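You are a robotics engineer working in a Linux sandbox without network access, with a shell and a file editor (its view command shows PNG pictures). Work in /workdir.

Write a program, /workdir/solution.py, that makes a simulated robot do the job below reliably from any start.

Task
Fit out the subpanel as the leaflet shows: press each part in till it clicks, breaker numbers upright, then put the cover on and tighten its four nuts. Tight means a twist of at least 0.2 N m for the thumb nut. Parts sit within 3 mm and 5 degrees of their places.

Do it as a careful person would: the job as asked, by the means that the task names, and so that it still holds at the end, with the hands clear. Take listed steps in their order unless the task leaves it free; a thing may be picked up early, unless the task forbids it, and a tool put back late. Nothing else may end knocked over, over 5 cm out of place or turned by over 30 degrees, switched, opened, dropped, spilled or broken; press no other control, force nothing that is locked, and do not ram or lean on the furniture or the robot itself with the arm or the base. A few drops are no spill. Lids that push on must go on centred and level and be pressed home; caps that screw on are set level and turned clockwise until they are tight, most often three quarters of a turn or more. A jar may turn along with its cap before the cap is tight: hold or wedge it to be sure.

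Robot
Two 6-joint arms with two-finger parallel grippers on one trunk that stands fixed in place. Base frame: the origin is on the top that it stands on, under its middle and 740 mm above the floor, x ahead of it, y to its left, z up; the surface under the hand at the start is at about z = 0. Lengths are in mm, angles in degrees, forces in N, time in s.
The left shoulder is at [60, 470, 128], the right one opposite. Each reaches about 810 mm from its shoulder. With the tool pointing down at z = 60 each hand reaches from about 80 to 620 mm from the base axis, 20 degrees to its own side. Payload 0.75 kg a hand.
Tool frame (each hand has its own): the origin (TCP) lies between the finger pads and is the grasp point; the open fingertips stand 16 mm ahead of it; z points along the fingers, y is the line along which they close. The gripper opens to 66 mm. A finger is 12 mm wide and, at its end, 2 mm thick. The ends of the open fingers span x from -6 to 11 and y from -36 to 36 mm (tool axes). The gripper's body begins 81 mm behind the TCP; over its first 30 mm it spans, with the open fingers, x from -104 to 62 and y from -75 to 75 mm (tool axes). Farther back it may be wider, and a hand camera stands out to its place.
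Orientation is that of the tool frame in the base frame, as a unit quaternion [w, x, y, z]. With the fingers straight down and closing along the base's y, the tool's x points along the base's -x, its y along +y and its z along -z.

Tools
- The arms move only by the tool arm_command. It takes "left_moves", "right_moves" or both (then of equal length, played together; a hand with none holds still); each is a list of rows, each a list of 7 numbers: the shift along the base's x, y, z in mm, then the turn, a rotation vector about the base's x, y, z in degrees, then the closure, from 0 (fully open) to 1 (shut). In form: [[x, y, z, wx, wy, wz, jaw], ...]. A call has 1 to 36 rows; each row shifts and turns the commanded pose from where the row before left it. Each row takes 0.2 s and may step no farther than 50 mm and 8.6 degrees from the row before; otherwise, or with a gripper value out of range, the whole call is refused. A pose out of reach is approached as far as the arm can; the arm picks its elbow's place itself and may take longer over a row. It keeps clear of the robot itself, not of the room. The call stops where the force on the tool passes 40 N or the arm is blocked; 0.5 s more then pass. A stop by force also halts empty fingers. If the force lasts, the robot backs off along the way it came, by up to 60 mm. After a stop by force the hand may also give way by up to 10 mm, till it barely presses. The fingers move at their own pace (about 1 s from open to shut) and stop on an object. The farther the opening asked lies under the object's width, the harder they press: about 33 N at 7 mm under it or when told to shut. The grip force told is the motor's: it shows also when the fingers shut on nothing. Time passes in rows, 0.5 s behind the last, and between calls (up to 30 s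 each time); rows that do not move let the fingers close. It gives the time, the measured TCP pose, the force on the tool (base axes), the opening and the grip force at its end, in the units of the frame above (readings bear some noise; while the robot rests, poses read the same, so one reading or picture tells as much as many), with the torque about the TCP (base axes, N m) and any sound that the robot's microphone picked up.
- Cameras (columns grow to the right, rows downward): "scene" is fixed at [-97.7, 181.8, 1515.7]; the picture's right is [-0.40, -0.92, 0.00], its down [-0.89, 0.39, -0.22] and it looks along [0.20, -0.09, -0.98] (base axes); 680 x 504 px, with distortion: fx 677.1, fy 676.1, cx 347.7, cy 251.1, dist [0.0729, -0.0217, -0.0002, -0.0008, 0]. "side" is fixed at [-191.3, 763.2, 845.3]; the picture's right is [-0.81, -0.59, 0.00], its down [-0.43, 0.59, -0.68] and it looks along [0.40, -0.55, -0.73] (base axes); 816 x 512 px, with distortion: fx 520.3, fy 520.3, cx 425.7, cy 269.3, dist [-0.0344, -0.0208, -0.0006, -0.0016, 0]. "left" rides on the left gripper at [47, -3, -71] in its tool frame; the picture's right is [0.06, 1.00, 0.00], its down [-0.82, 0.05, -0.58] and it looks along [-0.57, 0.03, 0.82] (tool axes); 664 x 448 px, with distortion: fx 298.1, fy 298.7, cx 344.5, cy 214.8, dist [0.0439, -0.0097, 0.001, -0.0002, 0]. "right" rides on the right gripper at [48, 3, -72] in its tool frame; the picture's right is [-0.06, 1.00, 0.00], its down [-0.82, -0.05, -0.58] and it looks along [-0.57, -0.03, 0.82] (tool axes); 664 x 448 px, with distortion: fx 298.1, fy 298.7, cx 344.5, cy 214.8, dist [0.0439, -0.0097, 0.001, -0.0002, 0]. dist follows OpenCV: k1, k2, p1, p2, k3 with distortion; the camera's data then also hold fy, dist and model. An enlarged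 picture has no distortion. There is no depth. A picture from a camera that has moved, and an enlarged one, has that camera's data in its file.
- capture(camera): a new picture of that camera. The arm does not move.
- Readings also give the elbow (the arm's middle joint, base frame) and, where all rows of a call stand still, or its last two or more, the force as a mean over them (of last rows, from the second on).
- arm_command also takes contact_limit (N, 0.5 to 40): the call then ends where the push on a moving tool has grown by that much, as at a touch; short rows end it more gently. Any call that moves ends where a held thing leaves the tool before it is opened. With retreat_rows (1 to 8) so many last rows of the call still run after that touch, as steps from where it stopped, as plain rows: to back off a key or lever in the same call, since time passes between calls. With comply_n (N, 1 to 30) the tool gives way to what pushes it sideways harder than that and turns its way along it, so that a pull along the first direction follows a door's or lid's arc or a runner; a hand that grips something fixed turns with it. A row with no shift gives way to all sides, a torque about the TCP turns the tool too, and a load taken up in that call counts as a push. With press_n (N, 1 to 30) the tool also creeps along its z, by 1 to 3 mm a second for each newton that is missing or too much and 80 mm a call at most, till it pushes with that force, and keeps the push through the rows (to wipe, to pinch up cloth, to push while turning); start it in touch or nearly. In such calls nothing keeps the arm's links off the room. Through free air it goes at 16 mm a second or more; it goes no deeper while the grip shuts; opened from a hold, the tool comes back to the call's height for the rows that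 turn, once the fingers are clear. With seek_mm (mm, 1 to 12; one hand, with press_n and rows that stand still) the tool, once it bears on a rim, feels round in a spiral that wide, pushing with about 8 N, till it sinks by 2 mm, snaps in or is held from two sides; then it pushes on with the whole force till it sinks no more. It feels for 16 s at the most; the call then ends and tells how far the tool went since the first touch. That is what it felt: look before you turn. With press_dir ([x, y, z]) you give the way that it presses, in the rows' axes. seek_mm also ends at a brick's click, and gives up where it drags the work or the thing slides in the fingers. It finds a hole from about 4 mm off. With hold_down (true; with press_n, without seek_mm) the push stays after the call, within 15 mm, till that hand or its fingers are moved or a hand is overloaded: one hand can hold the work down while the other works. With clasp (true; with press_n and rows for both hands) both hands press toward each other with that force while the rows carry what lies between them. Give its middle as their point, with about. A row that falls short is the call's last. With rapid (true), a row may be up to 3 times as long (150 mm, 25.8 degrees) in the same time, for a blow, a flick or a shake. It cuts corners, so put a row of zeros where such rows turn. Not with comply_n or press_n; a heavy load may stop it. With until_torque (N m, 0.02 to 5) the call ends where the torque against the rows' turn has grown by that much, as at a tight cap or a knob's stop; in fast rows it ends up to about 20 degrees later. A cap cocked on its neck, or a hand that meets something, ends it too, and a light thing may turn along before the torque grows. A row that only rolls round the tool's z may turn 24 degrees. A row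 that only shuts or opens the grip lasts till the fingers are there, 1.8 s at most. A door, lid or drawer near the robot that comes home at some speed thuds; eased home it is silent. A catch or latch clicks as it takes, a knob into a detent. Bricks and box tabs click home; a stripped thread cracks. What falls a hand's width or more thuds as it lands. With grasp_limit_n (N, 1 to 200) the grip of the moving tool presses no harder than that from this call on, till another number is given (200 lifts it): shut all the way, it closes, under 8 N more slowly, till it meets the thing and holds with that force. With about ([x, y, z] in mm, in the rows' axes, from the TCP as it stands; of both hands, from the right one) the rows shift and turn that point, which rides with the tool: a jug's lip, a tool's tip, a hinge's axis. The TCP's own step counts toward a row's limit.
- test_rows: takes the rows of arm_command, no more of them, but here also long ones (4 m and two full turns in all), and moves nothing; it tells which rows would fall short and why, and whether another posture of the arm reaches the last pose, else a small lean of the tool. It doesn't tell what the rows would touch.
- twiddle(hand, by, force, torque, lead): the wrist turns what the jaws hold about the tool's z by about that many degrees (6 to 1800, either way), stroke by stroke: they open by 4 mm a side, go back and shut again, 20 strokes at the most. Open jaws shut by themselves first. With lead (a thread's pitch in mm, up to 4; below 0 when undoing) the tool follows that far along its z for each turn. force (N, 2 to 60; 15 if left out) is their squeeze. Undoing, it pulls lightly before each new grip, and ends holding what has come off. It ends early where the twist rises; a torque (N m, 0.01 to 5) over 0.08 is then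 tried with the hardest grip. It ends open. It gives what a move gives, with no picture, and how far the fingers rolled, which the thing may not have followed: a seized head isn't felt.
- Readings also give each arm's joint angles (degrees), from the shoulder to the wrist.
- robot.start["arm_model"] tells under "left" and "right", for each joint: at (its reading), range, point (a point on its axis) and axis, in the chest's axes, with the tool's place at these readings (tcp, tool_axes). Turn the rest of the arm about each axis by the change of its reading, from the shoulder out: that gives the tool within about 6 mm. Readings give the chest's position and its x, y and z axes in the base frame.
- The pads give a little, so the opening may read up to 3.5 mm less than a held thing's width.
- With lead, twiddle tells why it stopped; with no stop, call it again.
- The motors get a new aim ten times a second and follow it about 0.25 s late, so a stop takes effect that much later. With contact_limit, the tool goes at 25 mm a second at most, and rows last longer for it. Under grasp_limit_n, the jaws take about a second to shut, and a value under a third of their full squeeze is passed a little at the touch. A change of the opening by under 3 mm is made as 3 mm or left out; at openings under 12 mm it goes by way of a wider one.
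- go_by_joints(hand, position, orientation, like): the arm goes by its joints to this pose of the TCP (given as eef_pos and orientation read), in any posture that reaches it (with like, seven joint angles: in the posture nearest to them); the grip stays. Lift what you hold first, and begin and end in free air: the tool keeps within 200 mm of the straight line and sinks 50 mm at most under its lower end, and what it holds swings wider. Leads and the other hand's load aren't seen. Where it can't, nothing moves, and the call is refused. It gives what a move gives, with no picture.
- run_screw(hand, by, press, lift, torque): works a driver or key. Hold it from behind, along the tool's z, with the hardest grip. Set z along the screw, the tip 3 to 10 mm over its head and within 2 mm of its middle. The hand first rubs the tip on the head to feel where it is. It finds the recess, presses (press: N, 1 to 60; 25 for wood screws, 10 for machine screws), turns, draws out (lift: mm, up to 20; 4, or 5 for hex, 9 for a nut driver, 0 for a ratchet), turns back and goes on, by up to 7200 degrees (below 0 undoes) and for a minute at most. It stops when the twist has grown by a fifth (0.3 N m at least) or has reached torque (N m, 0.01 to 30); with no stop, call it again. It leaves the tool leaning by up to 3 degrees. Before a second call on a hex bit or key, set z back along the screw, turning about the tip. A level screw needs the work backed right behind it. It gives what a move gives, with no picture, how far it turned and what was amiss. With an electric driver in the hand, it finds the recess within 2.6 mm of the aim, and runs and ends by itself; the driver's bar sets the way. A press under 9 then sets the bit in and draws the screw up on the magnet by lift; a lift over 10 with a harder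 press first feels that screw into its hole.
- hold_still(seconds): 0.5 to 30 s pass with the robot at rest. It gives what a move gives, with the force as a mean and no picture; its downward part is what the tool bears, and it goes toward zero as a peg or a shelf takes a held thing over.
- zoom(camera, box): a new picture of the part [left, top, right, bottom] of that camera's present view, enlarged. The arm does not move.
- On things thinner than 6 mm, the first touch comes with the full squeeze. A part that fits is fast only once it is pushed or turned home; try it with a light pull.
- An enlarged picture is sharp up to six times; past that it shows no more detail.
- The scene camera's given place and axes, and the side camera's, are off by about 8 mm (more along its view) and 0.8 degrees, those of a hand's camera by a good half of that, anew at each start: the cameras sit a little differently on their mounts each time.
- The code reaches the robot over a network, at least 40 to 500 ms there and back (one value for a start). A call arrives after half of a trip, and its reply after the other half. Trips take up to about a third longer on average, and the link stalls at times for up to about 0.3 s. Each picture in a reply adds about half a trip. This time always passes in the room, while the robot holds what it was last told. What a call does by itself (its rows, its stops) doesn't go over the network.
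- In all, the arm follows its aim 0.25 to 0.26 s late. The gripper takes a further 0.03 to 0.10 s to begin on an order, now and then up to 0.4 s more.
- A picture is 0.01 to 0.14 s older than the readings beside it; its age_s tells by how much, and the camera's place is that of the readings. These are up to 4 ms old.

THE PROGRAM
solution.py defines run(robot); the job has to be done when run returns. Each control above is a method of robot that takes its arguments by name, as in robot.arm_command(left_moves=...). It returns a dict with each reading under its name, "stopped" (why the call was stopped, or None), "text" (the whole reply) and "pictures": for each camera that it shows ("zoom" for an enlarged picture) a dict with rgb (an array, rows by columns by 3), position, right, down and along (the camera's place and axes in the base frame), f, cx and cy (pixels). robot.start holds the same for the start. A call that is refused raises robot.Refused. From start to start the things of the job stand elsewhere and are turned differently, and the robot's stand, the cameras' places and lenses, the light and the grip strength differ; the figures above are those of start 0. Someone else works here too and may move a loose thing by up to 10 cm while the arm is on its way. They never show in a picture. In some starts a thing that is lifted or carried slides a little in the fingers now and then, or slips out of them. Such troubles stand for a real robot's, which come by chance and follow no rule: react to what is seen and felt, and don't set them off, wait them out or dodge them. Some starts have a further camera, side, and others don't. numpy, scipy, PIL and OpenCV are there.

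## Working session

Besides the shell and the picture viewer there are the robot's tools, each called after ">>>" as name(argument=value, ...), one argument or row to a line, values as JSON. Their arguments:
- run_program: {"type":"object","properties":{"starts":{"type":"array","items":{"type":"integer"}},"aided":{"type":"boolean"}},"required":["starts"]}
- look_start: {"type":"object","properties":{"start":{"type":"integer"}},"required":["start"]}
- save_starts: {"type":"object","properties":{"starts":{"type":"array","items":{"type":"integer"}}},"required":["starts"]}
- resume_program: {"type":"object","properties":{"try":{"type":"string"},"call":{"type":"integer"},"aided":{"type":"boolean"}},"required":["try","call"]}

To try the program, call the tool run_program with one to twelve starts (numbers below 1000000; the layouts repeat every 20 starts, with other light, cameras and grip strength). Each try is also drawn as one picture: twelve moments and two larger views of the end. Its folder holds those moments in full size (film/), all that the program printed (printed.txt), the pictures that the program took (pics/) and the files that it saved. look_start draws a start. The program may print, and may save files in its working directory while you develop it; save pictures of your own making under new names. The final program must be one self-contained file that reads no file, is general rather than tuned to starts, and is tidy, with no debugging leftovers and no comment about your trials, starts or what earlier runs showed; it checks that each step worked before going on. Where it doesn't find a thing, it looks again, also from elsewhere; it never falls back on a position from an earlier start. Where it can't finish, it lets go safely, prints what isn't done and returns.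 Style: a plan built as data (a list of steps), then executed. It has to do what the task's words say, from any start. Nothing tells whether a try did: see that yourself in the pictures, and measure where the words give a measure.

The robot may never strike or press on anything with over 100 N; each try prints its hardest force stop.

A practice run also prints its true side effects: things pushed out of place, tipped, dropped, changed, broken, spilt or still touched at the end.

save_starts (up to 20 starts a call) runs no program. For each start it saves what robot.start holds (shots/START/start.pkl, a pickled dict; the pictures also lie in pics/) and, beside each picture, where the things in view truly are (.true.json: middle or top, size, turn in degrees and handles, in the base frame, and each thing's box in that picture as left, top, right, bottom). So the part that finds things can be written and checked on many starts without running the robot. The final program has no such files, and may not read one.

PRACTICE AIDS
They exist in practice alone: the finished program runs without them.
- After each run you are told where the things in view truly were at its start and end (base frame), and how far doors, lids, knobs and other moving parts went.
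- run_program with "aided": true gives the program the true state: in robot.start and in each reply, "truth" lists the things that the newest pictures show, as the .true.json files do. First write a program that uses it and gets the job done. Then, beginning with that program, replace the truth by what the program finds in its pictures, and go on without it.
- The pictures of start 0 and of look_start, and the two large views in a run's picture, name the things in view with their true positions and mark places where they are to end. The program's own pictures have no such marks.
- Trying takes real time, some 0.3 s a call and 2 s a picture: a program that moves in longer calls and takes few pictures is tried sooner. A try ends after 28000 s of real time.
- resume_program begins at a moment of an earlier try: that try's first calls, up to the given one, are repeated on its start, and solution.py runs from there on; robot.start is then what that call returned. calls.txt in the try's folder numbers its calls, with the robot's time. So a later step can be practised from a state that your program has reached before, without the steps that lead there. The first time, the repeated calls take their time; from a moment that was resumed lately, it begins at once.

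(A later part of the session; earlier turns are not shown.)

```bash
cd /workdir && sed -n 255,325p src/f_job.py; cat dev/t_feat.py; cat dev/drops.py; cat dev/main.py; cat dev/harness.py
```

```text
        fell = [thing for thing in self.things if not (thing.fitted or thing.lost or thing.stands or thing.kind is COVER)]
        for thing in sorted(fell, key=lambda thing: -apply(thing.pose, thing.kind.shape.centre)[2]):
            self.stand_up(thing)

    # -------- picking and putting down

    def spot(self, arm, thing):
        """Measures a thing that is to be picked with the hand's camera."""
        picture, kind, others, old = arm.look(), thing.kind, self.scene(thing), thing.pose
        spread = (8, 8, 0.7, 0.3, 0.3, 8 if kind.period or fallen(old) == 1 else 0.01)
        T, score = measure([picture], kind, old, spread, others, (18, 12, 8, 5, 3, 2))
        if score < 0.6:
            T, score = max((T, score), measure([picture], kind, slid(picture, kind, old, 15, others), spread, others,
                                               (12, 8, 5, 3, 2, 2)), key=lambda trial: trial[1])
        LOG("spot", kind.name, score, hue_match(picture, kind, T, others), gap(old, T))  #DBG
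        if score < (0.22 if thing.doubts else 0.4):
            thing.doubt()
            raise Failed(f"the {kind.name} is not where it was")
        middle = apply(old, kind.shape.centre)
        thing.pose = level(*apply(T, kind.shape.centre)[:2], gap(old, T)[5], middle[2]) @ pose(-middle) @ old

    def pick(self, thing, hold):
        """Looks at a thing from close by and closes the fingers on it."""
        kind, arm, back = thing.kind, hold.arm, max(60, 115 - hold.tool[2, 3])
        self.use(arm)
        arm.jaw, thing.pose = OPEN, hold.pose
        view = arm.leaned(hold.tool @ pose((0, 0, -back)))
        points = apply(view, hand_points(OPEN))
        view = shifted(view, 0, 0, max(Relief(self.scene(), points, 24).lift(points) + 15, 0))
        arm.travel(shifted(view, 0, 0, 15), CRUISE)
        arm.reset(view)
        self.spot(arm, thing)
        goal = thing.pose @ hold.grasp
        arm.jaw = hold.opening
        if goal[2, 2] > -0.97:
            arm.glide(shifted(goal, 0, 0, 40), self.scene())
        arm.slide(shifted(goal, 0, 0, 24))
        arm.settle(shifted(goal, 0, 0, 24), (2, 2, 5, 2, 2, 2), (0, 0, TIP), 3)
        stopped = arm.slide(shifted(goal, 0, 0, 1), speed=10, free=False)
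        if not (stopped or arm.tool[2, 3] > goal[2, 3] + 5 and arm.force[2] > 5):
            arm.settle(goal, (1.5, 1.5, 1.5, 2, 2, 2), (0, 0, TIP), 3)
            arm.grip(0)
        LOG("gripped", kind.name, arm.opening, six(inv(goal) @ arm.tool))  #DBG
        if arm.jaw or not -4.5 < arm.opening - hold.width < 3:
            self.misses.append(hold.tool)
            thing.doubt()
            raise Failed(f"the fingers missed the {kind.name}")
        arm.holding = arm.opening
        self.load = load = Load(thing, hold, inv(arm.tool) @ thing.pose, arm.clicks)
        picture, others = arm.look(), self.scene(thing)
        load.held[1, 3] = inv(hold.grasp)[1, 3]
        before = load.held  #DBG
        standing, score = load.seen(picture, others, (1.5, 0.3, 0.05, 0.05, 0.05, 1 if kind.period else 0.01))
        load.held = standing if score > 0.4 else load.held
        loose, load.score = load.seen(picture, others, self.play(kind))
        load.bias = inv(load.held) @ loose if load.score > 0.4 else load.bias
        LOG("standing", load.score, six(inv(before) @ load.held), six(load.bias))  #DBG
        return load

    @staticmethod
    def play(kind):
        """How far a thing may slide and turn between the pads."""
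        return 3, 0.3, 3, 1, 6, 1 if kind.period else 0.01

    def check_load(self, load):
        """Looks whether the thing has slid in the fingers."""
        seen, score = load.seen(load.arm.look(), self.scene(load.thing), self.play(load.thing.kind))
        held, points = seen @ inv(load.bias), load.thing.kind.shape.points
        moved = np.linalg.norm(apply(held, points) - apply(load.held, points), axis=1).max()
        LOG("hold", load.thing.kind.name, score, moved, six(inv(load.held) @ held))  #DBG
        if score > 0.45 and moved > np.interp(min(score, load.score), (0.6, 0.8), (3.6, 1.2)):
"""features of all candidate poses for the saved inspections -> feats3/NAME.pkl"""
from harness import *
from sol import *
import sys,sol
sol.LOG=lambda *a:0
os.makedirs('/workdir/feats3',exist_ok=True)
for f in open('/workdir/dev/cases2.txt').read().split()[int(sys.argv[1])::2]:
    out='/workdir/feats3/'+f[5:].replace('/','_')
    if os.path.exists(out): continue
    kind,guesses,others,pics,T0,ok=restore('/workdir/'+f); t=time.time(); FEATURES.clear()
    if not pics: continue
    identify(pics,kind,apply(guesses[0],kind.shape.centre),others); g='/workdir/'+f.replace('insp','feat')
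    pickle.dump((f,kind.name,list(FEATURES),pickle.load(open(g,'rb'))[1] if os.path.exists(g) else None),open(out,'wb')); print(f,kind.name,round(time.time()-t),flush=True)
"""dev only: drops each part once on purpose, and draws what the search makes of it."""
from harness import *
import sol, dbg, vis
from sol import *
from harness import LOG
STATE={'armed':False,'job':None,'rng':None,'seat':None,'modes':None}
_send=Arm.send; _glide=Arm.glide; _inspect=Job.inspect; _close=Job.close_views; _over=Job.overview
def glide(self,goal,scene,cargo=()):
    job=STATE['job']
    STATE['now']=bool(STATE['armed'] and len(cargo) and np.linalg.norm((goal@job.load.held)[:2,3]-STATE['seat'][:2,3])<15)
    try: return _glide(self,goal,scene,cargo)
    finally: STATE['now']=False
def send(self,aims,**o):
    if not STATE.get('now'): return _send(self,aims,**o)
    job,rng=STATE['job'],STATE['rng']; STATE['now']=STATE['armed']=False
    P=np.array([(inv(job.panel.pose)@self.placed(q)@job.load.held)[:3,3] for q in aims])
    out=np.maximum(np.abs(P[:,0])-118,np.abs(P[:,1])-148)
    mode=rng.choice(STATE['modes'])
    wall=int(np.argmax(out<0))
    k={'wall':wall-1+rng.integers(-1,1),'in':rng.integers(wall,max(len(aims)-3,wall+1)),'any':rng.integers(2,len(aims)-2)}[mode]
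    k=int(np.clip(k,1,len(aims)-3)); LOG('DROP',job.load.thing.kind.name,mode,P[k+1])
    _send(self,aims[:k][:-1][:max(k-3,0)]) if k>33 else None
    first=max(k-3,0) if k>33 else 0
    part=aims[first:k+3]; poses=[self.chain.forward(q)[0] for q in [self.aim,*part]]
    rows=[[*map(float,gap(a,b)),1.0 if i+first<k else max(0,1-(self.holding+10)/OPEN)] for i,(a,b) in enumerate(zip(poses,poses[1:]))]
    self.aim=part[-1]; self.holding=0.0; self.jaw=min(self.opening+10,OPEN)
    self.call(self.robot.arm_command,**{self.side+'_moves':rows})
    raise Failed('dropped on purpose')
LAST={}
def close_views(self,*a):
    LAST['pics']=_close(self,*a); return LAST['pics']
def slim(pics):
    return pics
def overview(self):
    pics=_over(self)
    if self.first_pictures:
        slim(self.first_pictures)
        with open(f'look_{REC[0].n}.pkl','wb') as f: P(f).dump((self,pics))
    return pics
def sheet(thing,pics,others,title,ok):
    ims=[]
    for p in pics:
        c=apply(thing.pose,thing.kind.shape.centre); r=int(np.clip(thing.kind.shape.radius*p.scale(pose(c))*1.3,50,300)); 
        im=dbg.overlay(p,[(thing.kind.shape,thing.pose)],2,others=others); u=np.clip(p.pixels(c),0,p.size).astype(int)*2+600
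        im=cv2.resize(cv2.copyMakeBorder(im,600,600,600,600,0)[u[1]-2*r:u[1]+2*r,u[0]-2*r:u[0]+2*r],(200,200),interpolation=cv2.INTER_AREA); ims.append(im)
    while len(ims)<3: ims.append(np.zeros((200,200,3),np.uint8))
    im=np.hstack(ims); cv2.putText(im,title,(3,14),0,.5,(0,255,0) if ok else (255,0,0),2); return im
def graded(kind,T):
    t=TRUTH[0]
    if not t: return None
    t=t['things'] if isinstance(t,dict) else t
    c=apply(T,kind.shape.centre); t=[x for x in t if kind.name.split()[0] in x['name'] or kind.name in x['name'] and kind is not COVER]
    if not t: return None
    x=min(t,key=lambda x:np.linalg.norm(c-x['centre']))
    return x['centre'],x['yaw'],x['tilt']
def inspect(self,thing,guesses):
    sol.FEATURES.clear(); t=time.process_time(); ok=_inspect(self,thing,guesses); n=REC[0].n
    F=list(sol.FEATURES); T=max(F,key=lambda f:f[-1])[0] if F else guesses[0]; truth=graded(thing.kind,T)
    with open(f'insp_{n}.pkl','wb') as f: P(f).dump((thing.kind,guesses,self.scene(thing)+self.frame,slim(LAST['pics']),thing.pose,ok))
    with open(f'feat_{n}.pkl','wb') as f: pickle.dump((F,truth),f)
    c=apply(T,thing.kind.shape.centre)
    LOG('GRADE',thing.kind.name,ok,'at',c.round(),'tilt',round(np.degrees(np.arccos(.99999*T[2,2]))),'yaw',round(yaw_of(T)),'| truth',truth and (round(np.linalg.norm(c-truth[0]),1).item(),truth[2],truth[1]),'cpu',round(time.process_time()-t))
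    vis.save(f'insp_{n:04d}.png',sheet(Thing(thing.kind,T),LAST['pics'],self.scene(thing),f'{os.getcwd().split("_")[-1]} #{n} {thing.kind.name} f{fallen(T)}',ok))
    return ok
Arm.send,Arm.glide,Job.inspect,Job.close_views,Job.overview=send,glide,inspect,close_views,overview
def arm_for(job,step,seed,modes=('any','any','any','wall','in')):
    STATE.update(armed=True,job=job,rng=np.random.default_rng(seed),seat=job.panel.pose@step.seat,modes=modes)
from harness import *
from sol import *
from harness import LOG
import traceback
import drops
TRIES=[6]; DROP=set()
GO_ON=[False]
def give_up(job,step):
    if not GO_ON[0]: raise SystemExit
    for t in job.things:
        if not t.fitted and (t.lost or not t.stands): t.fitted=True
def steps(job,first=0,last=99,skip=()):
    for i,step in list(enumerate(PLAN))[first:last]:
        if i in skip: continue
        checkpoint(job,step.name,step=step.name)
        if i in DROP: drops.arm_for(job,step,int(abs(job.panel.pose[0,3])*1000)+i)
        try:
            if not attempt(job,step.name,lambda: carry_out(job,step),TRIES[0]): print('GAVE UP',step.name); LOG('GAVE UP',step.name); give_up(job,step)
        except SystemExit: return
        except Exception: LOG(traceback.format_exc()); print('CRASH at',step.name); return
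    checkpoint(job,'end',step='end')
    for arm in job.arms: job.park(arm)
    print('DONE')
def ready(robot):
    job=Job(Rec(robot)); assert attempt(job,'ready',job.get_ready,2); return job
def fresh(robot,last=99,skip=()):
    steps(ready(robot),0,last,skip)
def resume(robot,n=99,skip=()):
    job,x=auto_restore(robot); i=[s.name for s in PLAN].index(x['step'])
    steps(job,i,i+n,skip)
import os; os.environ['OMP_NUM_THREADS']=os.environ['OPENBLAS_NUM_THREADS']='1'
import sys,pickle,time,numpy as np,cv2
cv2.setNumThreads(1)
import sol
np.set_printoptions(precision=2,suppress=True,linewidth=200)
TRUTH=[None]; LOGF=[None]; REC=[None]
def LOG(*a):
    if LOGF[0] is None: LOGF[0]=open('log.txt','a')
    r=REC[0]
    print(f'#{r.n if r else 0}',*[round(float(x),2) if isinstance(x,(float,np.floating)) else x for x in a],file=LOGF[0],flush=True)
sol.LOG=LOG
SKIP=('time_s','left_','right_','chest ','stops so far')
class Rec:
    def __init__(s,robot,n=0): s._r=robot; s.n=n; s.start=robot.start; s.Refused=robot.Refused; REC[0]=s; s.f=open('replies.pkl','ab')
    def __getattr__(s,k):
        f=getattr(s._r,k)
        def call(**a):
            try: r=f(**a)
            except s.Refused as e: s.n+=1; LOG('REFUSED',k,e); raise
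            s.n+=1
            if r.get('truth'): TRUTH[0]=r['truth']
            extra=[l for l in r['text'].split('\n') if not l.startswith(SKIP) and 'joints allow' not in l] if k not in('capture','zoom') else []
            if extra or r['stopped']: LOG('>>',k,r['stopped'],extra)
            pickle.dump((s.n,k,a,{x:y for x,y in r.items() if x not in('pictures','truth')}),s.f); s.f.flush()
            return r
        return call
KINDS={v.name:v for v in vars(sol).values() if isinstance(v,sol.Kind)}; KINDS.update({'step '+v.name:v for v in sol.PLAN})
SHAPES={id(v.shape):k for k,v in KINDS.items() if isinstance(v,sol.Kind)}; KINDS.update({'shape '+k:KINDS[k].shape for k in SHAPES.values()})
class P(pickle.Pickler):
    def persistent_id(s,o): return 'shape '+SHAPES[id(o)] if id(o) in SHAPES else 'step '+o.name if isinstance(o,sol.Step) else o.name if isinstance(o,sol.Kind) else 'robot' if isinstance(o,Rec) else None
def checkpoint(job,name=None,**extra):
    n=REC[0].n
    with open(f'ck_{n}.pkl','wb') as f: P(f).dump((job,extra))
    LOG('checkpoint',name)
def restore(path,robot=None):
    rec=Rec(robot,int(path.split('_')[-1][:-4])) if robot else None
    class U(pickle.Unpickler):
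        def persistent_load(s,i): return rec if i=='robot' else KINDS[i]
    return U(open(path,'rb')).load()
sol.CHECKPOINT=checkpoint
def replay(job,d,upto):
    f=open(d+'/replies.pkl','rb'); aims={a.side:a.chain.forward(a.aim)[0] for a in job.arms}
    while True:
        try: n,k,args,r=pickle.load(f)
        except EOFError: break
        if n>upto: break
        for arm in job.arms:
            s=arm.side
            if k=='arm_command' and s+'_moves' in args:
                for row in args[s+'_moves']: aims[s]=sol.pose(aims[s][:3,3]+row[:3],sol.turn(row[3:6])@aims[s][:3,:3]); arm.jaw=66*(1-row[6])
                arm.read(r); arm.aim=arm.chain.solve(aims[s],arm.q)
    if REC[0]: REC[0].n=upto
FROM=['/workdir/runs/0[2-9][0-9]*']
def auto_restore(robot):
    import glob
    t=robot.start['time_s']; c=[]
    for f in glob.glob(FROM[0]+'/ck_*.pkl'):
        try:
            job,_=restore(f)
        except Exception: continue
        r=max((a.reply for a in job.arms),key=lambda r:r['time_s'])
        c.append((sum(np.abs(np.subtract(r[s+'_eef_pos'],robot.start[s+'_eef_pos'])).sum() for s in ('left','right'))+.02*abs(r['time_s']-t),f))
    d,f=min(c); out=restore(f,robot); LOG('restored',f,d); return out
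```

```bash
cd /workdir && cat src/a_geo.py
```

```text
# ---------------------------------------------------------------- poses

def pose(position=(0, 0, 0), rotation=None):
    T = np.eye(4)
    T[:3, 3] = position
    if rotation is not None:
        T[:3, :3] = rotation
    return T


def turn(*degrees):
    """Rotation matrix of a rotation vector in degrees."""
    return Rotation.from_rotvec(np.ravel(degrees).astype(float), degrees=True).as_matrix()


def angles(R):
    return Rotation.from_matrix(R[:3, :3]).as_rotvec(degrees=True)


def inv(T):
    return pose(-T[:3, :3].T @ T[:3, 3], T[:3, :3].T)


def apply(T, points):
    return np.asarray(points, float) @ T[:3, :3].T + T[:3, 3]


def nudge(six):
    return pose(six[:3], turn(six[3:]))


def six(T):
    return np.r_[T[:3, 3], angles(T)]


def gap(A, B):
    """The shift and turn, in base axes, that lead from pose A to pose B."""
    return np.r_[B[:3, 3] - A[:3, 3], angles(B[:3, :3] @ A[:3, :3].T)]


def shifted(T, *shift):
    return pose(shift) @ T


def level(x, y, yaw=0.0, z=0.0):
    return pose((x, y, z), turn(0, 0, yaw))


def yaw_of(T):
    return np.degrees(np.arctan2(T[1, 0], T[0, 0]))


def square(axes):
    """The rotation nearest to these three axes."""
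    u, _, v = np.linalg.svd(np.array(axes, float).T)
    return u @ v


def unit(v):
    return v / np.maximum(np.linalg.norm(v, axis=-1, keepdims=True), 1e-9)


# ---------------------------------------------------------------- shapes

WOOD, WHITE, BLACK, DARK, GREY = (160, 138, 104), (210, 210, 208), (55, 55, 57), (62, 63, 66), (135, 140, 148)
YELLOW, RED, BLUE, GREEN, COPPER = (200, 163, 42), (168, 60, 58), (58, 90, 150), (50, 108, 66), (190, 110, 65)
METALS = STEEL, TIN, BRASS, SHEET = (185, 187, 191), (165, 165, 166), (158, 120, 54), (135, 142, 155)


def tone(rgb):
    """Colours in a space where a change of light is only an offset: brightness and two hues."""
    mix = np.array([[0.2, 0.2, 0.2], [0.7, -0.7, 0.0], [0.4, 0.4, -0.8]], np.float32)
    return np.log(np.asarray(rgb, np.float32) + 14) @ mix.T


BOX_EDGES = [(a, a | bit) for bit in (1, 2, 4) for a in range(8) if not a & bit]
BOX_FACES = [(0, 2, 6, 4), (1, 3, 7, 5), (0, 1, 5, 4), (2, 3, 7, 6), (0, 1, 3, 2), (4, 5, 7, 6)]


def box(x, y, z, colour, weight=1.0):
    return np.array([(a, b, c) for c in z for b in y for a in x], float), colour, weight


class Shape:
    """Six-sided blocks (8 corners, colour, weight) and upright drums (x, y, radius, low, high, colour, weight)."""

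    def __init__(self, blocks=(), drums=(), spacing=3.0):
        self.corners = np.array([b[0] for b in blocks], float).reshape(-1, 8, 3)
        self.drums = np.array([d[:5] for d in drums], float).reshape(-1, 5)
        solids = list(blocks) + list(drums)
        self.colours = np.array([s[-2] for s in solids], float)
        self.tops = self.colours  # their colours where they face up
        self.weights = np.array([s[-1] for s in solids], float)
        faces = self.corners[:, BOX_FACES]
        normals = unit(np.cross(faces[:, :, 2] - faces[:, :, 0], faces[:, :, 3] - faces[:, :, 1]))
        outward = faces.mean(2) - self.corners.mean(1)[:, None]
        self.normals = normals * np.sign((normals * outward).sum(-1, keepdims=True))
        self.offsets = (self.normals * faces.mean(2)).sum(-1)
        points, tangents, owner = [], [], []

        def steps(length):
            n = max(1, int(round(length / spacing)))
            return (np.arange(n)[:, None] + 0.5) / n

        for i, c in enumerate(self.corners):
            for a, b in BOX_EDGES:
                t = steps(np.linalg.norm(c[b] - c[a]))
                points.append(c[a] + t * (c[b] - c[a]))
                tangents.append(np.tile(unit(c[b] - c[a]), (len(t), 1)))
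                owner += [i] * len(t)
        for i, (x, y, r, low, high) in enumerate(self.drums):
            for z in (low, high):
                a = 2 * np.pi * steps(2 * np.pi * r + 10 * spacing)[:, 0]
                points.append(np.c_[x + r * np.cos(a), y + r * np.sin(a), z + 0 * a])
                tangents.append(np.c_[-np.sin(a), np.cos(a), 0 * a])
                owner += [len(self.corners) + i] * len(a)
        self.points, self.tangents, self.owner = np.vstack(points), np.vstack(tangents), np.array(owner)
        self.size = np.ptp(self.points, axis=0)
        self.centre = self.points.min(0) + self.size / 2
        self.radius = np.linalg.norm(self.points - self.centre, axis=1).max() + spacing

    @cached_property
    def glaring(self):
        """The same shape with a lamp mirrored in its metal."""
        twin, metal = copy(self), [[tuple(colour) in METALS] for colour in self.colours]
        twin.tops = np.where(metal, np.minimum(1.7 * self.colours, 255), self.colours)
        return twin

    def tones(self, solids, upward):
        upward = np.clip(upward, 0, 1)[..., None]
        return tone(0.7 * (1 - upward) * self.colours[solids] + upward * self.tops[solids])

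    @cached_property
    def skin(self):
        """About 400 points spread over the surface, with their normals and the numbers of their solids."""
        cell, found = np.sqrt(self.size @ np.roll(self.size, 1) / 230), []
        ticks = np.arange(-self.radius // cell, self.radius // cell + 1) * cell + cell / 2
        for axis, across, along in (sign * np.roll(np.eye(3), k, 0) for k in range(3) for sign in (1, -1)):
            eye = self.centre + 1e4 * axis
            rays = unit(np.array([a * across + b * along for a in ticks for b in ticks]) - 1e4 * axis)
            depth, solid, normal = self.cast(eye, rays)
            hit = np.isfinite(depth)
            found.append((eye + depth[hit, None] * rays[hit], normal[hit], solid[hit]))
        return [np.concatenate(column) for column in zip(*found)]

    def outline(self, eye):
        """Points on the edges, with the drums' flanks as seen from eye: places, directions, weights."""
        points, tangents, owner = [self.points], [self.tangents], [self.owner]
        for i, (x, y, r, low, high) in enumerate(self.drums):
            away = np.hypot(eye[0] - x, eye[1] - y)
            side = np.arccos(min(r / max(away, 1e-6), 1.0))
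            a = np.arctan2(eye[1] - y, eye[0] - x) + np.repeat([side, -side], 5)
            z = np.tile(low + (high - low) * np.linspace(0.15, 0.85, 5), 2)
            points.append(np.c_[x + r * np.cos(a), y + r * np.sin(a), z])
            tangents.append(np.tile([0.0, 0.0, 1.0], (10, 1)))
            owner.append(np.full(10, len(self.corners) + i))
        return np.vstack(points), np.vstack(tangents), self.weights[np.concatenate(owner)]

    def distance(self, points):
        """About how far the nearest of the points lies outside the shape."""
        nearest = [(np.einsum("bfk,nk->nbf", self.normals, points) - self.offsets).max(-1).min(initial=np.inf)]
        for x, y, r, low, high in self.drums:
            aside = np.hypot(points[:, 0] - x, points[:, 1] - y) - r
            nearest.append(np.max([aside, low - points[:, 2], points[:, 2] - high], 0).min())
        return min(nearest)

    def cast(self, eye, rays):
        """Where rays from eye first meet the shape: distance, solid and surface normal."""
        n, rays = len(rays), np.where(np.abs(rays) < 1e-9, 1e-9, rays)
        depth, solid, normal = np.full(n, np.inf), np.zeros(n, int), np.zeros((n, 3))
        for i, (normals, offsets) in enumerate(zip(self.normals, self.offsets)):
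            rate = normals @ rays.T
            t = (offsets - normals @ eye)[:, None] / np.where(np.abs(rate) < 1e-12, 1e-12, rate)
            entry = np.where(rate < 0, t, -np.inf)
            near, far = entry.max(0), np.where(rate >= 0, t, np.inf).min(0)
            hit = (near <= far) & (near > 0) & (near < depth)
            depth[hit], solid[hit], normal[hit] = near[hit], i, normals[entry[:, hit].argmax(0)]
        flat = (rays[:, :2] ** 2).sum(1)
        for i, (x, y, r, low, high) in enumerate(self.drums):
            off = eye[:2] - (x, y)
            middle = -(rays[:, :2] @ off) / flat
            half = middle ** 2 - (off @ off - r * r) / flat
            root = np.sqrt(np.maximum(half, 0))
            a, b = (low - eye[2]) / rays[:, 2], (high - eye[2]) / rays[:, 2]
            near = np.maximum(middle - root, np.minimum(a, b))
            hit = (half > 0) & (near <= np.minimum(middle + root, np.maximum(a, b))) & (near > 0) & (near < depth)
            flank = np.c_[(off + near[hit, None] * rays[hit, :2]) / r, np.zeros(hit.sum())]
            lid = np.outer(-np.sign(rays[hit, 2]), (0, 0, 1))
            depth[hit], solid[hit] = near[hit], len(self.corners) + i
            normal[hit] = np.where((near > middle - root)[hit, None], lid, flank)
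        return depth, solid, normal


# ---------------------------------------------------------------- pictures

TABLE = np.array([[-40, -700], [680, 700]])  # the corners of the area where things may be
WORKTOP = np.array([[50, -510], [560, 600]])  # and of that where they may be put


def within(area, points):
    return ((points[..., :2] >= area[0]) & (points[..., :2] <= area[1])).all(-1)


class Picture:
    """A camera's picture with its lens and its place. hand lists the fingers that show in it."""

    def __init__(self, data):
        self.rgb = np.asarray(data["rgb"])
        self.size = np.array(self.rgb.shape[1::-1])
        self.focal = np.array([data["f"], data.get("fy", data["f"])], float)
        self.centre = np.array([data["cx"], data["cy"]], float) - 0.5
        self.dist = np.asarray(data.get("dist", np.zeros(5)), float)
        self.place = pose(data["position"], square([data["right"], data["down"], data["along"]]))
        self.hand = []

    @property
    def eye(self):
        return self.place[:3, 3]

    @lru_cache(14)
    def tones(self, blur):
        return tone(cv2.GaussianBlur(self.rgb.astype(np.float32), (0, 0), blur))

    @cached_property
    def tint(self):
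        """How far light and colour cast shift the tone of the wooden top, which is the yellowest wide face."""
        off = self.tones(1.2)[::6, ::6] - tone(WOOD)
        rays = self.rays(np.indices(off.shape[:2])[::-1].transpose(1, 2, 0) * 6.0)
        off = off[(np.abs(off) < (0.45, 0.15, 0.22)).all(-1) & within(WORKTOP, self.eye - rays * self.eye[2] / rays[..., 2:])]
        return np.median(off[off[:, 2] > np.percentile(off[:, 2], 85) - 0.07], axis=0) if len(off) > 50 else np.zeros(3)

    def project(self, points):
        """Where points of the camera's own frame show."""
        flat = points[..., :2] / np.maximum(points[..., 2:], 1e-3)
        x, y = flat[..., 0], flat[..., 1]
        k1, k2, p1, p2, k3 = self.dist
        r2 = np.minimum(x * x + y * y, 3.0)
        gain = 1 + r2 * (k1 + r2 * (k2 + r2 * k3))
        bent = np.stack([x * gain + 2 * p1 * x * y + p2 * (r2 + 2 * x * x),
                         y * gain + 2 * p2 * x * y + p1 * (r2 + 2 * y * y)], -1)
        return bent * self.focal + self.centre

    def pixels(self, points):
        return self.project(apply(inv(self.place), points))

    def rays(self, pixels):
        points = np.ones(np.shape(pixels)[:-1] + (3,))
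        points[..., :2] = (pixels - self.centre) / self.focal
        for _ in range(4):
            points[..., :2] += (pixels - self.project(points)) / self.focal
        return unit(points) @ self.place[:3, :3].T

    def scale(self, T):
        """Pixels to a millimetre at that pose."""
        return self.focal[0] / np.linalg.norm(T[:3, 3] - self.eye)

    def inside(self, pixels, margin=3):
        return ((pixels >= margin) & (pixels <= self.size - 1 - margin)).all(-1)

    def shows(self, points, scene):
        """Which of the points lie in the picture and behind nothing of the scene."""
        offsets = points - self.eye
        shown = (offsets @ self.place[:3, 2] > 8) & self.inside(self.pixels(points))
        depth, _ = trace([*scene, *self.hand], self.eye, unit(offsets[shown]))
        shown[shown] = depth > np.linalg.norm(offsets[shown], axis=1) - 0.15
        return shown


def sample(image, pixels):
    grid = pixels.reshape(len(pixels), -1, 2).astype(np.float32)
    values = cv2.remap(image, grid, None, cv2.INTER_LINEAR, borderMode=cv2.BORDER_REPLICATE)
    return values.reshape(pixels.shape[:-1] + image.shape[2:])


def trace(scene, eye, rays):
    """What rays from the eye meet in a scene, a list of (shape, pose): the distance and the tone."""
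    depth, tones = np.full(len(rays), np.inf), np.tile(tone(WOOD), (len(rays), 1))
    for shape, T in scene:
        toward = apply(T, shape.centre) - eye
        near = np.flatnonzero(toward @ toward - (rays @ toward) ** 2 < shape.radius ** 2)
        if len(near):
            distance, solid, normal = shape.cast(apply(inv(T), eye), rays[near] @ T[:3, :3])
            hit = distance < depth[near]
            depth[near[hit]], tones[near[hit]] = distance[hit], shape.tones(solid[hit], normal[hit] @ T[2, :3])
    return depth, tones


class Relief:
    """A map, round some points, of the greatest height that the scene has within reach of each place."""

    CELL = 2.0

    def __init__(self, scene, points, reach=0):
        self.corner = points[:, :2].min(0) - reach - self.CELL
        grid = np.indices(self.cells(points[:, :2].max(0) + reach) + 2).transpose(1, 2, 0) * self.CELL + self.corner
        eye = np.r_[grid.mean((0, 1)), 1e6]
        depth, _ = trace(scene, eye, unit(np.dstack([grid, 0 * grid[..., 0]]).reshape(-1, 3) - eye))
        round_about = cv2.getStructuringElement(cv2.MORPH_ELLIPSE, (2 * int(reach / self.CELL) + 1,) * 2)
        self.heights = cv2.dilate(np.maximum(eye[2] - depth, 0).reshape(grid.shape[:2]), round_about)

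    def cells(self, points):
        return np.round((points[..., :2] - self.corner) / self.CELL).astype(int)

    def lift(self, points):
        """How far a body with these points has to rise so that it just rests on the scene."""
        cells = np.clip(self.cells(points), 0, np.array(self.heights.shape) - 1)
        return (self.heights[cells[..., 0], cells[..., 1]] - points[..., 2]).max(-1)


class Edges:
    """The edges of a shape that a picture should show, at most so many points of them, and the step of tone across."""

    def __init__(self, picture, shape, T, others=(), gap=1.5, most=5000):
        self.picture, scene = picture, [(shape, T), *others]
        self.points, self.tangents, self.weights = shape.outline(apply(inv(T), picture.eye))
        self.keep((self.weights > 0) & picture.shows(apply(T, self.points), scene))
        pixels, normals = self.at(T)
        plus, minus = (trace(scene + picture.hand, picture.eye, picture.rays(pixels + s * gap * normals))[1] for s in (1, -1))
        contrast = np.linalg.norm(plus - minus, axis=1)
        self.weights = self.weights * np.clip(contrast / 0.35, 0.25, 1)
        clear = np.flatnonzero(contrast > 0.06)
        clear = clear[np.linspace(0, len(clear) - 1, min(len(clear), most)).astype(int)]
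        self.steps = (plus - minus)[clear]
        self.keep(clear)

    def keep(self, chosen):
        self.points, self.tangents, self.weights = self.points[chosen], self.tangents[chosen], self.weights[chosen]

    def at(self, T):
        pixels = self.picture.pixels(apply(T, self.points))
        along = unit(self.picture.pixels(apply(T, self.points + 0.1 * self.tangents)) - pixels)
        return pixels, along[:, ::-1] * (1, -1)

    def likeness(self, steps):
        """How well seen steps of tone (edges, trials, 3) agree with the expected ones, from -1 to 1."""
        want = self.steps[:, None]
        return 2 * (steps * want).sum(-1) / ((steps ** 2).sum(-1) + (want ** 2).sum(-1) + 0.005)

    def search(self, T, reach):
        """Looks across each edge for its step: the pixels found, the edge's normals and how sure each find is."""
        pixels, normals = self.at(T)
        offsets = np.arange(-reach - 2, reach + 2.01, 0.5)
        strip = sample(self.picture.tones(0.7 if reach <= 5 else 1.2), pixels[:, None] + offsets[:, None] * normals[:, None])
        slope = ((strip[:, 5:-3] - strip[:, 3:-5]) * unit(self.steps)[:, None]).sum(-1)
        alike = self.likeness(strip[:, 8:] - strip[:, :-8])
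        offsets = offsets[4:-4]
        peak = (slope[:, 1:-1] >= slope[:, :-2]) & (slope[:, 1:-1] > slope[:, 2:]) & (slope[:, 1:-1] > 0.01)
        merit = peak * alike[:, 1:-1] * (1 - 0.5 * (offsets[1:-1] / reach) ** 2)
        best, rows = merit.argmax(1) + 1, np.arange(len(pixels))
        a, b, c = slope[rows, best - 1], slope[rows, best], slope[rows, best + 1]
        found = offsets[best] + 0.25 * np.clip((a - c) / np.minimum(a - 2 * b + c, -1e-9), -1, 1)
        sure = np.clip((alike[rows, best] - 0.25) / 0.4, 0, 1) * (merit.max(1) > 0)
        return pixels + found[:, None] * normals, normals, sure

    def misses(self, T, goals, normals, frame):
        """How many pixels each edge lies off its goal, and what shifts and turns of the frame do to that."""
        points = apply(T, self.points)
        pixels = self.picture.pixels(points)
        slopes = np.stack([((self.picture.pixels(points + 0.01 * axis) - pixels) * normals).sum(1) * 100
                           for axis in frame[:3, :3].T], 1)
        return ((goals - pixels) * normals).sum(1), np.c_[slopes, np.radians(np.cross(apply(inv(frame), points), slopes))]


def fit(pictures, shape, T, spread, others=(), reaches=(8, 5, 3, 2), pivot=np.eye(4), prior=None):
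    """Moves a shape onto its edges in the pictures. spread is how far it may be off the prior, along and about
    the axes of pivot, a pose in its own frame. Returns its pose, the share of its edges found and the covariance."""
    prior, stiffness = T if prior is None else prior, np.diag(1 / np.square(spread))
    for i, reach in enumerate(reaches):
        if i % 2 == 0:
            views = [edges for picture in pictures if len((edges := Edges(picture, shape, T, others)).points) >= 8]
            if not views:
                return T, 0.0, np.linalg.inv(stiffness)
        goals, normals, sure = zip(*(edges.search(T, reach) for edges in views))
        weights, sure = np.concatenate([edges.weights for edges in views]), np.concatenate(sure)
        for _ in range(4):
            miss, J = map(np.concatenate, zip(*(e.misses(T, *found, T @ pivot) for e, *found in zip(views, goals, normals))))
            w = weights * sure / (1 + (miss / (0.3 * reach)) ** 2) ** 2
            normal = J.T @ (J * w[:, None]) + stiffness
            drift = six(inv(T @ pivot) @ prior @ pivot)
            T = T @ pivot @ nudge(np.linalg.solve(normal, J.T @ (w * miss) + stiffness @ drift)) @ inv(pivot)
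    hits = np.split(sure * (np.abs(miss) < 1.2), np.cumsum([len(edges.weights) for edges in views])[:-1])
    shares = [np.average(hit, weights=edges.weights) + 1e-3 for hit, edges in zip(hits, views)]
    return T, np.exp(np.average(np.log(shares), weights=[len(hit) ** 0.5 for hit in hits])), np.linalg.inv(normal)


def sweep(picture, shape, T, reach, others=(), rolls=(0,), step=3):
    """Slides the shape's edges over the picture, by turning the camera; returns the pose where they agree best."""
    edges = Edges(picture, shape, T, others, 2.5, 250)
    if len(edges.points) < 8:
        return T
    ticks = np.degrees(np.arange(-reach, reach + 0.1, step) / picture.focal[0])
    trials = Rotation.from_rotvec([(a, b, c) for a in ticks for b in ticks for c in rolls], degrees=True).as_matrix()
    across, back = 2.5 * edges.at(T)[1][:, None], inv(picture.place)
    seen, tones, scores = apply(back @ T, edges.points), picture.tones(1.5), []
    for chunk in np.array_split(trials, len(trials) // 2000 + 1):
        pixels = picture.project(np.einsum("kij,nj->nki", chunk, seen, optimize=True).astype(np.float32))
        alike = edges.likeness(sample(tones, pixels + across) - sample(tones, pixels - across))
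        scores.append(edges.weights @ np.maximum(alike, 0))
    return picture.place @ pose(rotation=trials[np.concatenate(scores).argmax()]) @ back @ T
```

```bash
cd /workdir; ls feats3 | wc -l; tail -n 3 /tmp/f0; tail -n 3 /tmp/f1
```

```text
48
runs/033_start12/insp_353.pkl lug cover 11
runs/033_start12/insp_412.pkl lug cover 12
runs/033_start12/insp_525.pkl lug cover 12
runs/033_start12/insp_377.pkl lug cover 11
runs/033_start12/insp_434.pkl lug cover 8
runs/033_start12/insp_780.pkl lug cover 12
```

```bash
cd /workdir && grep -n "robot's body\|REFUSED" runs/033_start0/log.txt | cut -c1-260 | head -8; echo; grep -n "robot's body\|REFUSED" runs/033_start12/log.txt | cut -c1-260 | head -5; echo; grep -h "can't get at" runs/033_start*/log.txt -c; grep -n "can't get at" runs/033_start*/log.txt | cut -c1-150 | awk -F'FAILED' '{print $1, $2}' | head -30; cat dev/t_right.py
```

```text
467:#858 >> arm_command None ["left hand out of reach, approached as far as the arm can: row 13 (row 13: the arm would meet the robot's body; short by 4.0 mm and 8.0 degrees)"]
468:#858 FAILED red breaker in slot 3 left hand out of reach, approached as far as the arm can: row 13 (row 13: the arm would meet the robot's body; short by 4.0 mm and 8.0 degrees)
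472:#861 >> arm_command None ["left hand out of reach, approached as far as the arm can: row 1 (row 1: the arm would meet the robot's body; short by 5.0 mm and 7.0 degrees)"]
473:#861 FAILED red breaker in slot 3 left hand out of reach, approached as far as the arm can: row 1 (row 1: the arm would meet the robot's body; short by 5.0 mm and 7.0 degrees)
474:#863 REFUSED go_by_joints it found no way there; nothing moved
475:#865 REFUSED go_by_joints it found no way there; nothing moved
476:#867 REFUSED go_by_joints it found no way there; nothing moved
479:#868 >> arm_command None ["left hand out of reach, approached as far as the arm can: row 1 (row 1: the arm would meet the robot's body; short by 3.0 mm and 5.0 degrees)"]

783:#2018 >> arm_command None ["right hand out of reach, approached as far as the arm can: row 10 (row 10: the arm would meet the robot's body; short by 7.0 mm and 4.0 degrees)"]
784:#2018 FAILED blue breaker in slot 4 right hand out of reach, approached as far as the arm can: row 10 (row 10: the arm would meet the robot's body; short by 7.0 mm and 4.0 degrees)
785:#2019 >> arm_command None ["right hand out of reach, approached as far as the arm can: row 1 (row 1: the arm would meet the robot's body; short by 5.0 mm and 0.0 degrees)"]
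842:#2237 >> arm_command None ["right hand out of reach, approached as far as the arm can: row 10 (row 10: the arm would meet the robot's body; short by 13.0 mm and 8.0 degrees)"]
843:#2237 FAILED blue breaker in slot 4 right hand out of reach, approached as far as the arm can: row 10 (row 10: the arm would meet the robot's body; short by 13.0 mm and 8.0 degrees)

4
0
0
11
1
12
1
0
runs/033_start0/log.txt:164:#270   ground bar the fingers can't get at the ground bar
runs/033_start0/log.txt:171:#294   ground bar the fingers can't get at the ground bar
runs/033_start0/log.txt:178:#318   ground bar the fingers can't get at the ground bar
runs/033_start0/log.txt:185:#342   ground bar the fingers can't get at the ground bar
runs/033_start14/log.txt:57:#85   bushing 2 the fingers can't get at the bushing
runs/033_start14/log.txt:64:#109   bushing 2 the fingers can't get at the bushing
runs/033_start14/log.txt:71:#133   bushing 2 the fingers can't get at the bushing
runs/033_start14/log.txt:78:#157   bushing 2 the fingers can't get at the bushing
runs/033_start14/log.txt:125:#259   neutral bar the fingers can't get at the neutral bar
runs/033_start14/log.txt:238:#464   lug cover 1 the fingers can't get at the lug cover
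runs/033_start14/log.txt:245:#488   lug cover 1 the fingers can't get at the lug cover
runs/033_start14/log.txt:386:#757   lug cover 2 the fingers can't get at the lug cover
runs/033_start14/log.txt:393:#781   lug cover 2 the fingers can't get at the lug cover
runs/033_start14/log.txt:400:#805   lug cover 2 the fingers can't get at the lug cover
runs/033_start14/log.txt:407:#829   lug cover 2 the fingers can't get at the lug cover
runs/033_start17/log.txt:565:#1048   blue breaker in slot 4 the fingers can't get at the blue breaker
runs/033_start3/log.txt:59:#91   bushing 2 the fingers can't get at the bushing
runs/033_start3/log.txt:66:#116   bushing 2 the fingers can't get at the bushing
runs/033_start3/log.txt:73:#141   bushing 2 the fingers can't get at the bushing
runs/033_start3/log.txt:80:#166   bushing 2 the fingers can't get at the bushing
runs/033_start3/log.txt:178:#347   ground bar the fingers can't get at the ground bar
runs/033_start3/log.txt:185:#372   ground bar the fingers can't get at the ground bar
runs/033_start3/log.txt:192:#397   ground bar the fingers can't get at the ground bar
runs/033_start3/log.txt:199:#422   ground bar the fingers can't get at the ground bar
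runs/033_start3/log.txt:405:#786   main breaker in slots 1 and 2 the fingers can't get at the double breaker
runs/033_start3/log.txt:412:#811   main breaker in slots 1 and 2 the fingers can't get at the double breaker
runs/033_start3/log.txt:419:#836   main breaker in slots 1 and 2 the fingers can't get at the double breaker
runs/033_start3/log.txt:426:#861   main breaker in slots 1 and 2 the fingers can't get at the double breaker
runs/033_start6/log.txt:269:#460   lug cover 2 the fingers can't get at the lug cover
"""plays whole rightings of a thing lying at random places, with the planner only"""
from harness import *
from sol import *
import sys,sol
sol.LOG=lambda *a:0
job,_=restore(sys.argv[1]); kind=KINDS[sys.argv[2]]; rng=np.random.default_rng(int(sys.argv[4]) if len(sys.argv)>4 else 0)
thing=[t for t in job.things if t.kind is kind and not t.fitted][0]; thing.lost=False
faces=[(0,0,0),(90,0,0),(180,0,0)]+([(-90,0,0),(0,90,0),(0,-90,0)] if kind.period else [])
n=0; home=thing.pose[:2,3].copy(); goal=job.panel.pose[:2,3]
while n<int(sys.argv[3]):
    f=faces[1+n%(len(faces)-1)]; xy=home+(goal-home)*rng.uniform(0,1.1)+rng.normal(size=2)*50
    T=level(*xy,rng.uniform(0,360))@pose(rotation=turn(f))@pose(-kind.shape.centre)
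    others=job.scene(thing); P=apply(T,kind.shape.skin[0]); R=Relief(others,P,2)
    c=R.cells(P); H=R.heights[c[:,0],c[:,1]]
    if np.ptp(H)>1: continue
    thing.pose=shifted(T,0,0,R.lift(P)); n+=1; t=time.time(); line=''
    for count in range(5):
        ways=job.ways(thing); h=count and ways.righting(thing.pose,True) or ways.righting(thing.pose)
        if not h: line+=' NONE'; break
        tilt=lambda x:round(np.degrees(np.arccos(-.99999*x.tool[2,2])))
        line+=f' | {h[0].arm.side[0]} w{h[0].width:.0f} c{h[0].cost:.1f} {tilt(h[0])}>{tilt(h[1])} f{fallen(h[1].pose)}'
        thing.pose=laid_flat(kind,h[1].pose,job.scene(thing))
        if thing.stands: break
    print(xy.round(),f,round(H.max()),line,round(time.time()-t),'s',flush=True)
```

```bash
cd /workdir && sleep 500; ls feats3 | wc -l
```

```text
116
```

```bash
cd /workdir && for s in 0:270 14:85 14:259 14:464 14:757 3:91 3:347 3:786 6:460 17:1048; do S=${s%:*}; N=${s#*:}; echo "== $s"; grep -B8 "^#$N FAILED" runs/033_start$S/log.txt | grep "GRADE\|found" | tail -n 2 | cut -c1-200; ls runs/033_start$S/ck_*.pkl | sed 's/.*ck_//;s/.pkl//' | sort -n | awk -v n=$N '$1>=n' | head -1; done; grep -h "calib" runs/033_start{0,3,14}/log.txt | cut -c1-60
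```

```text
== 0:270
#270 found [ 321.5  -218.37   12.55] [0. 0. 1.] [ 0.38 -0.93  0.  ] True
#270 GRADE ground bar True at [ 321. -218.   13.] tilt 0 yaw -68 | truth (2.1, 0, 22.0) cpu 31
273
== 14:85
#85 found [265.42 -73.21  14.2 ] [-0.01 -0.89  0.46] [ 0.98 -0.1  -0.17] False
#85 GRADE bushing True at [265. -73.  14.] tilt 62 yaw -6 | truth (1.9, 62, 169.0) cpu 25
88
== 14:259
#259 found [376.55 183.33  27.14] [0.97 0.21 0.14] [-0.16  0.05  0.99] False
#259 GRADE neutral bar True at [377. 183.  27.] tilt 82 yaw 161 | truth (3.2, 79, 101.0) cpu 40
262
== 14:464
#464 found [127.84  -6.36  12.44] [-0.59 -0.81  0.  ] [ 0.73 -0.53  0.42] False
#464 GRADE lug cover True at [128.  -6.  12.] tilt 90 yaw -36 | truth (1.9, 87, 150.0) cpu 20
467
== 14:757
#757 found [386.73  58.71  26.49] [ 0.4   0.92 -0.  ] [-0.87  0.38  0.3 ] False
#757 GRADE lug cover True at [387.  59.  26.] tilt 90 yaw 156 | truth (258.6, 180, -93.0) cpu 23
760
== 3:91
#91 found [382.05 -85.15  15.92] [ 0.88  0.47 -0.  ] [-0.47  0.88  0.  ] False
#91 GRADE bushing True at [382. -85.  16.] tilt 90 yaw 118 | truth (4.2, 90, 118.0) cpu 21
94
== 3:347
#347 found [350.49 -89.44   8.8 ] [-0.18  0.98  0.1 ] [ 0.03 -0.1   0.99] False
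#347 GRADE ground bar True at [350. -89.   9.] tilt 84 yaw -73 | truth (3.5, 90, 10.0) cpu 39
350
== 3:786
#786 found [128.77  23.67  32.64] [0.02 0.   1.  ] [ 1.   -0.03 -0.02] True
#786 GRADE yellow breaker True at [129.  24.  33.] tilt 1 yaw -2 | truth (5.4, 0, -92.0) cpu 39
789
== 6:460
#460 found [483.82  75.08  12.46] [-0.83  0.56  0.  ] [-0.55 -0.81  0.19] False
#460 GRADE lug cover True at [484.  75.  12.] tilt 90 yaw -124 | truth (2.2, 87, -129.0) cpu 19
463
== 17:1048
#1048 found [188.03 185.33  41.18] [-0.13 -0.01 -0.99] [-0.    1.   -0.01] False
#1048 GRADE blue breaker True at [188. 185.  41.] tilt 173 yaw 90 | truth (119.4, 134, -91.0) cpu 32
1051
#24 calib [281.5   94.62  -1.61] [[ 0.   -0.06 -0.04  2.13  
#36 calib [284.88  96.47  -0.58] [[ 0.01 -0.19 -0.11  1.65  
#40 calib [290.88 100.24   0.34] [[-0.92 -0.19 -0.11  1.65  
#52 calib [289.02  99.21   0.05] [[-0.63 -0.2  -0.1   1.65  
#25 calib [349.07 103.47   4.22] [[ 0.    0.06 -0.11 -0.59 -
#37 calib [347.04 101.13   0.14] [[-0.    0.33 -0.34 -0.64 -
#41 calib [347.17 101.31   0.17] [[-0.03  0.32 -0.33 -0.64 -
#53 calib [344.68 100.05  -0.24] [[ 0.34  0.31 -0.3  -0.65 -
#24 calib [285.71  92.69  -0.88] [[ 0.   -0.1  -0.17  2.87 -
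#36 calib [288.09  95.45  -0.89] [[ 0.01 -0.13 -0.13  2.23 -
#40 calib [293.39  98.98  -0.08] [[-0.81 -0.14 -0.11  2.22 -
#52 calib [292.26  98.88  -0.27] [[-0.65 -0.15 -0.08  2.21 -
```

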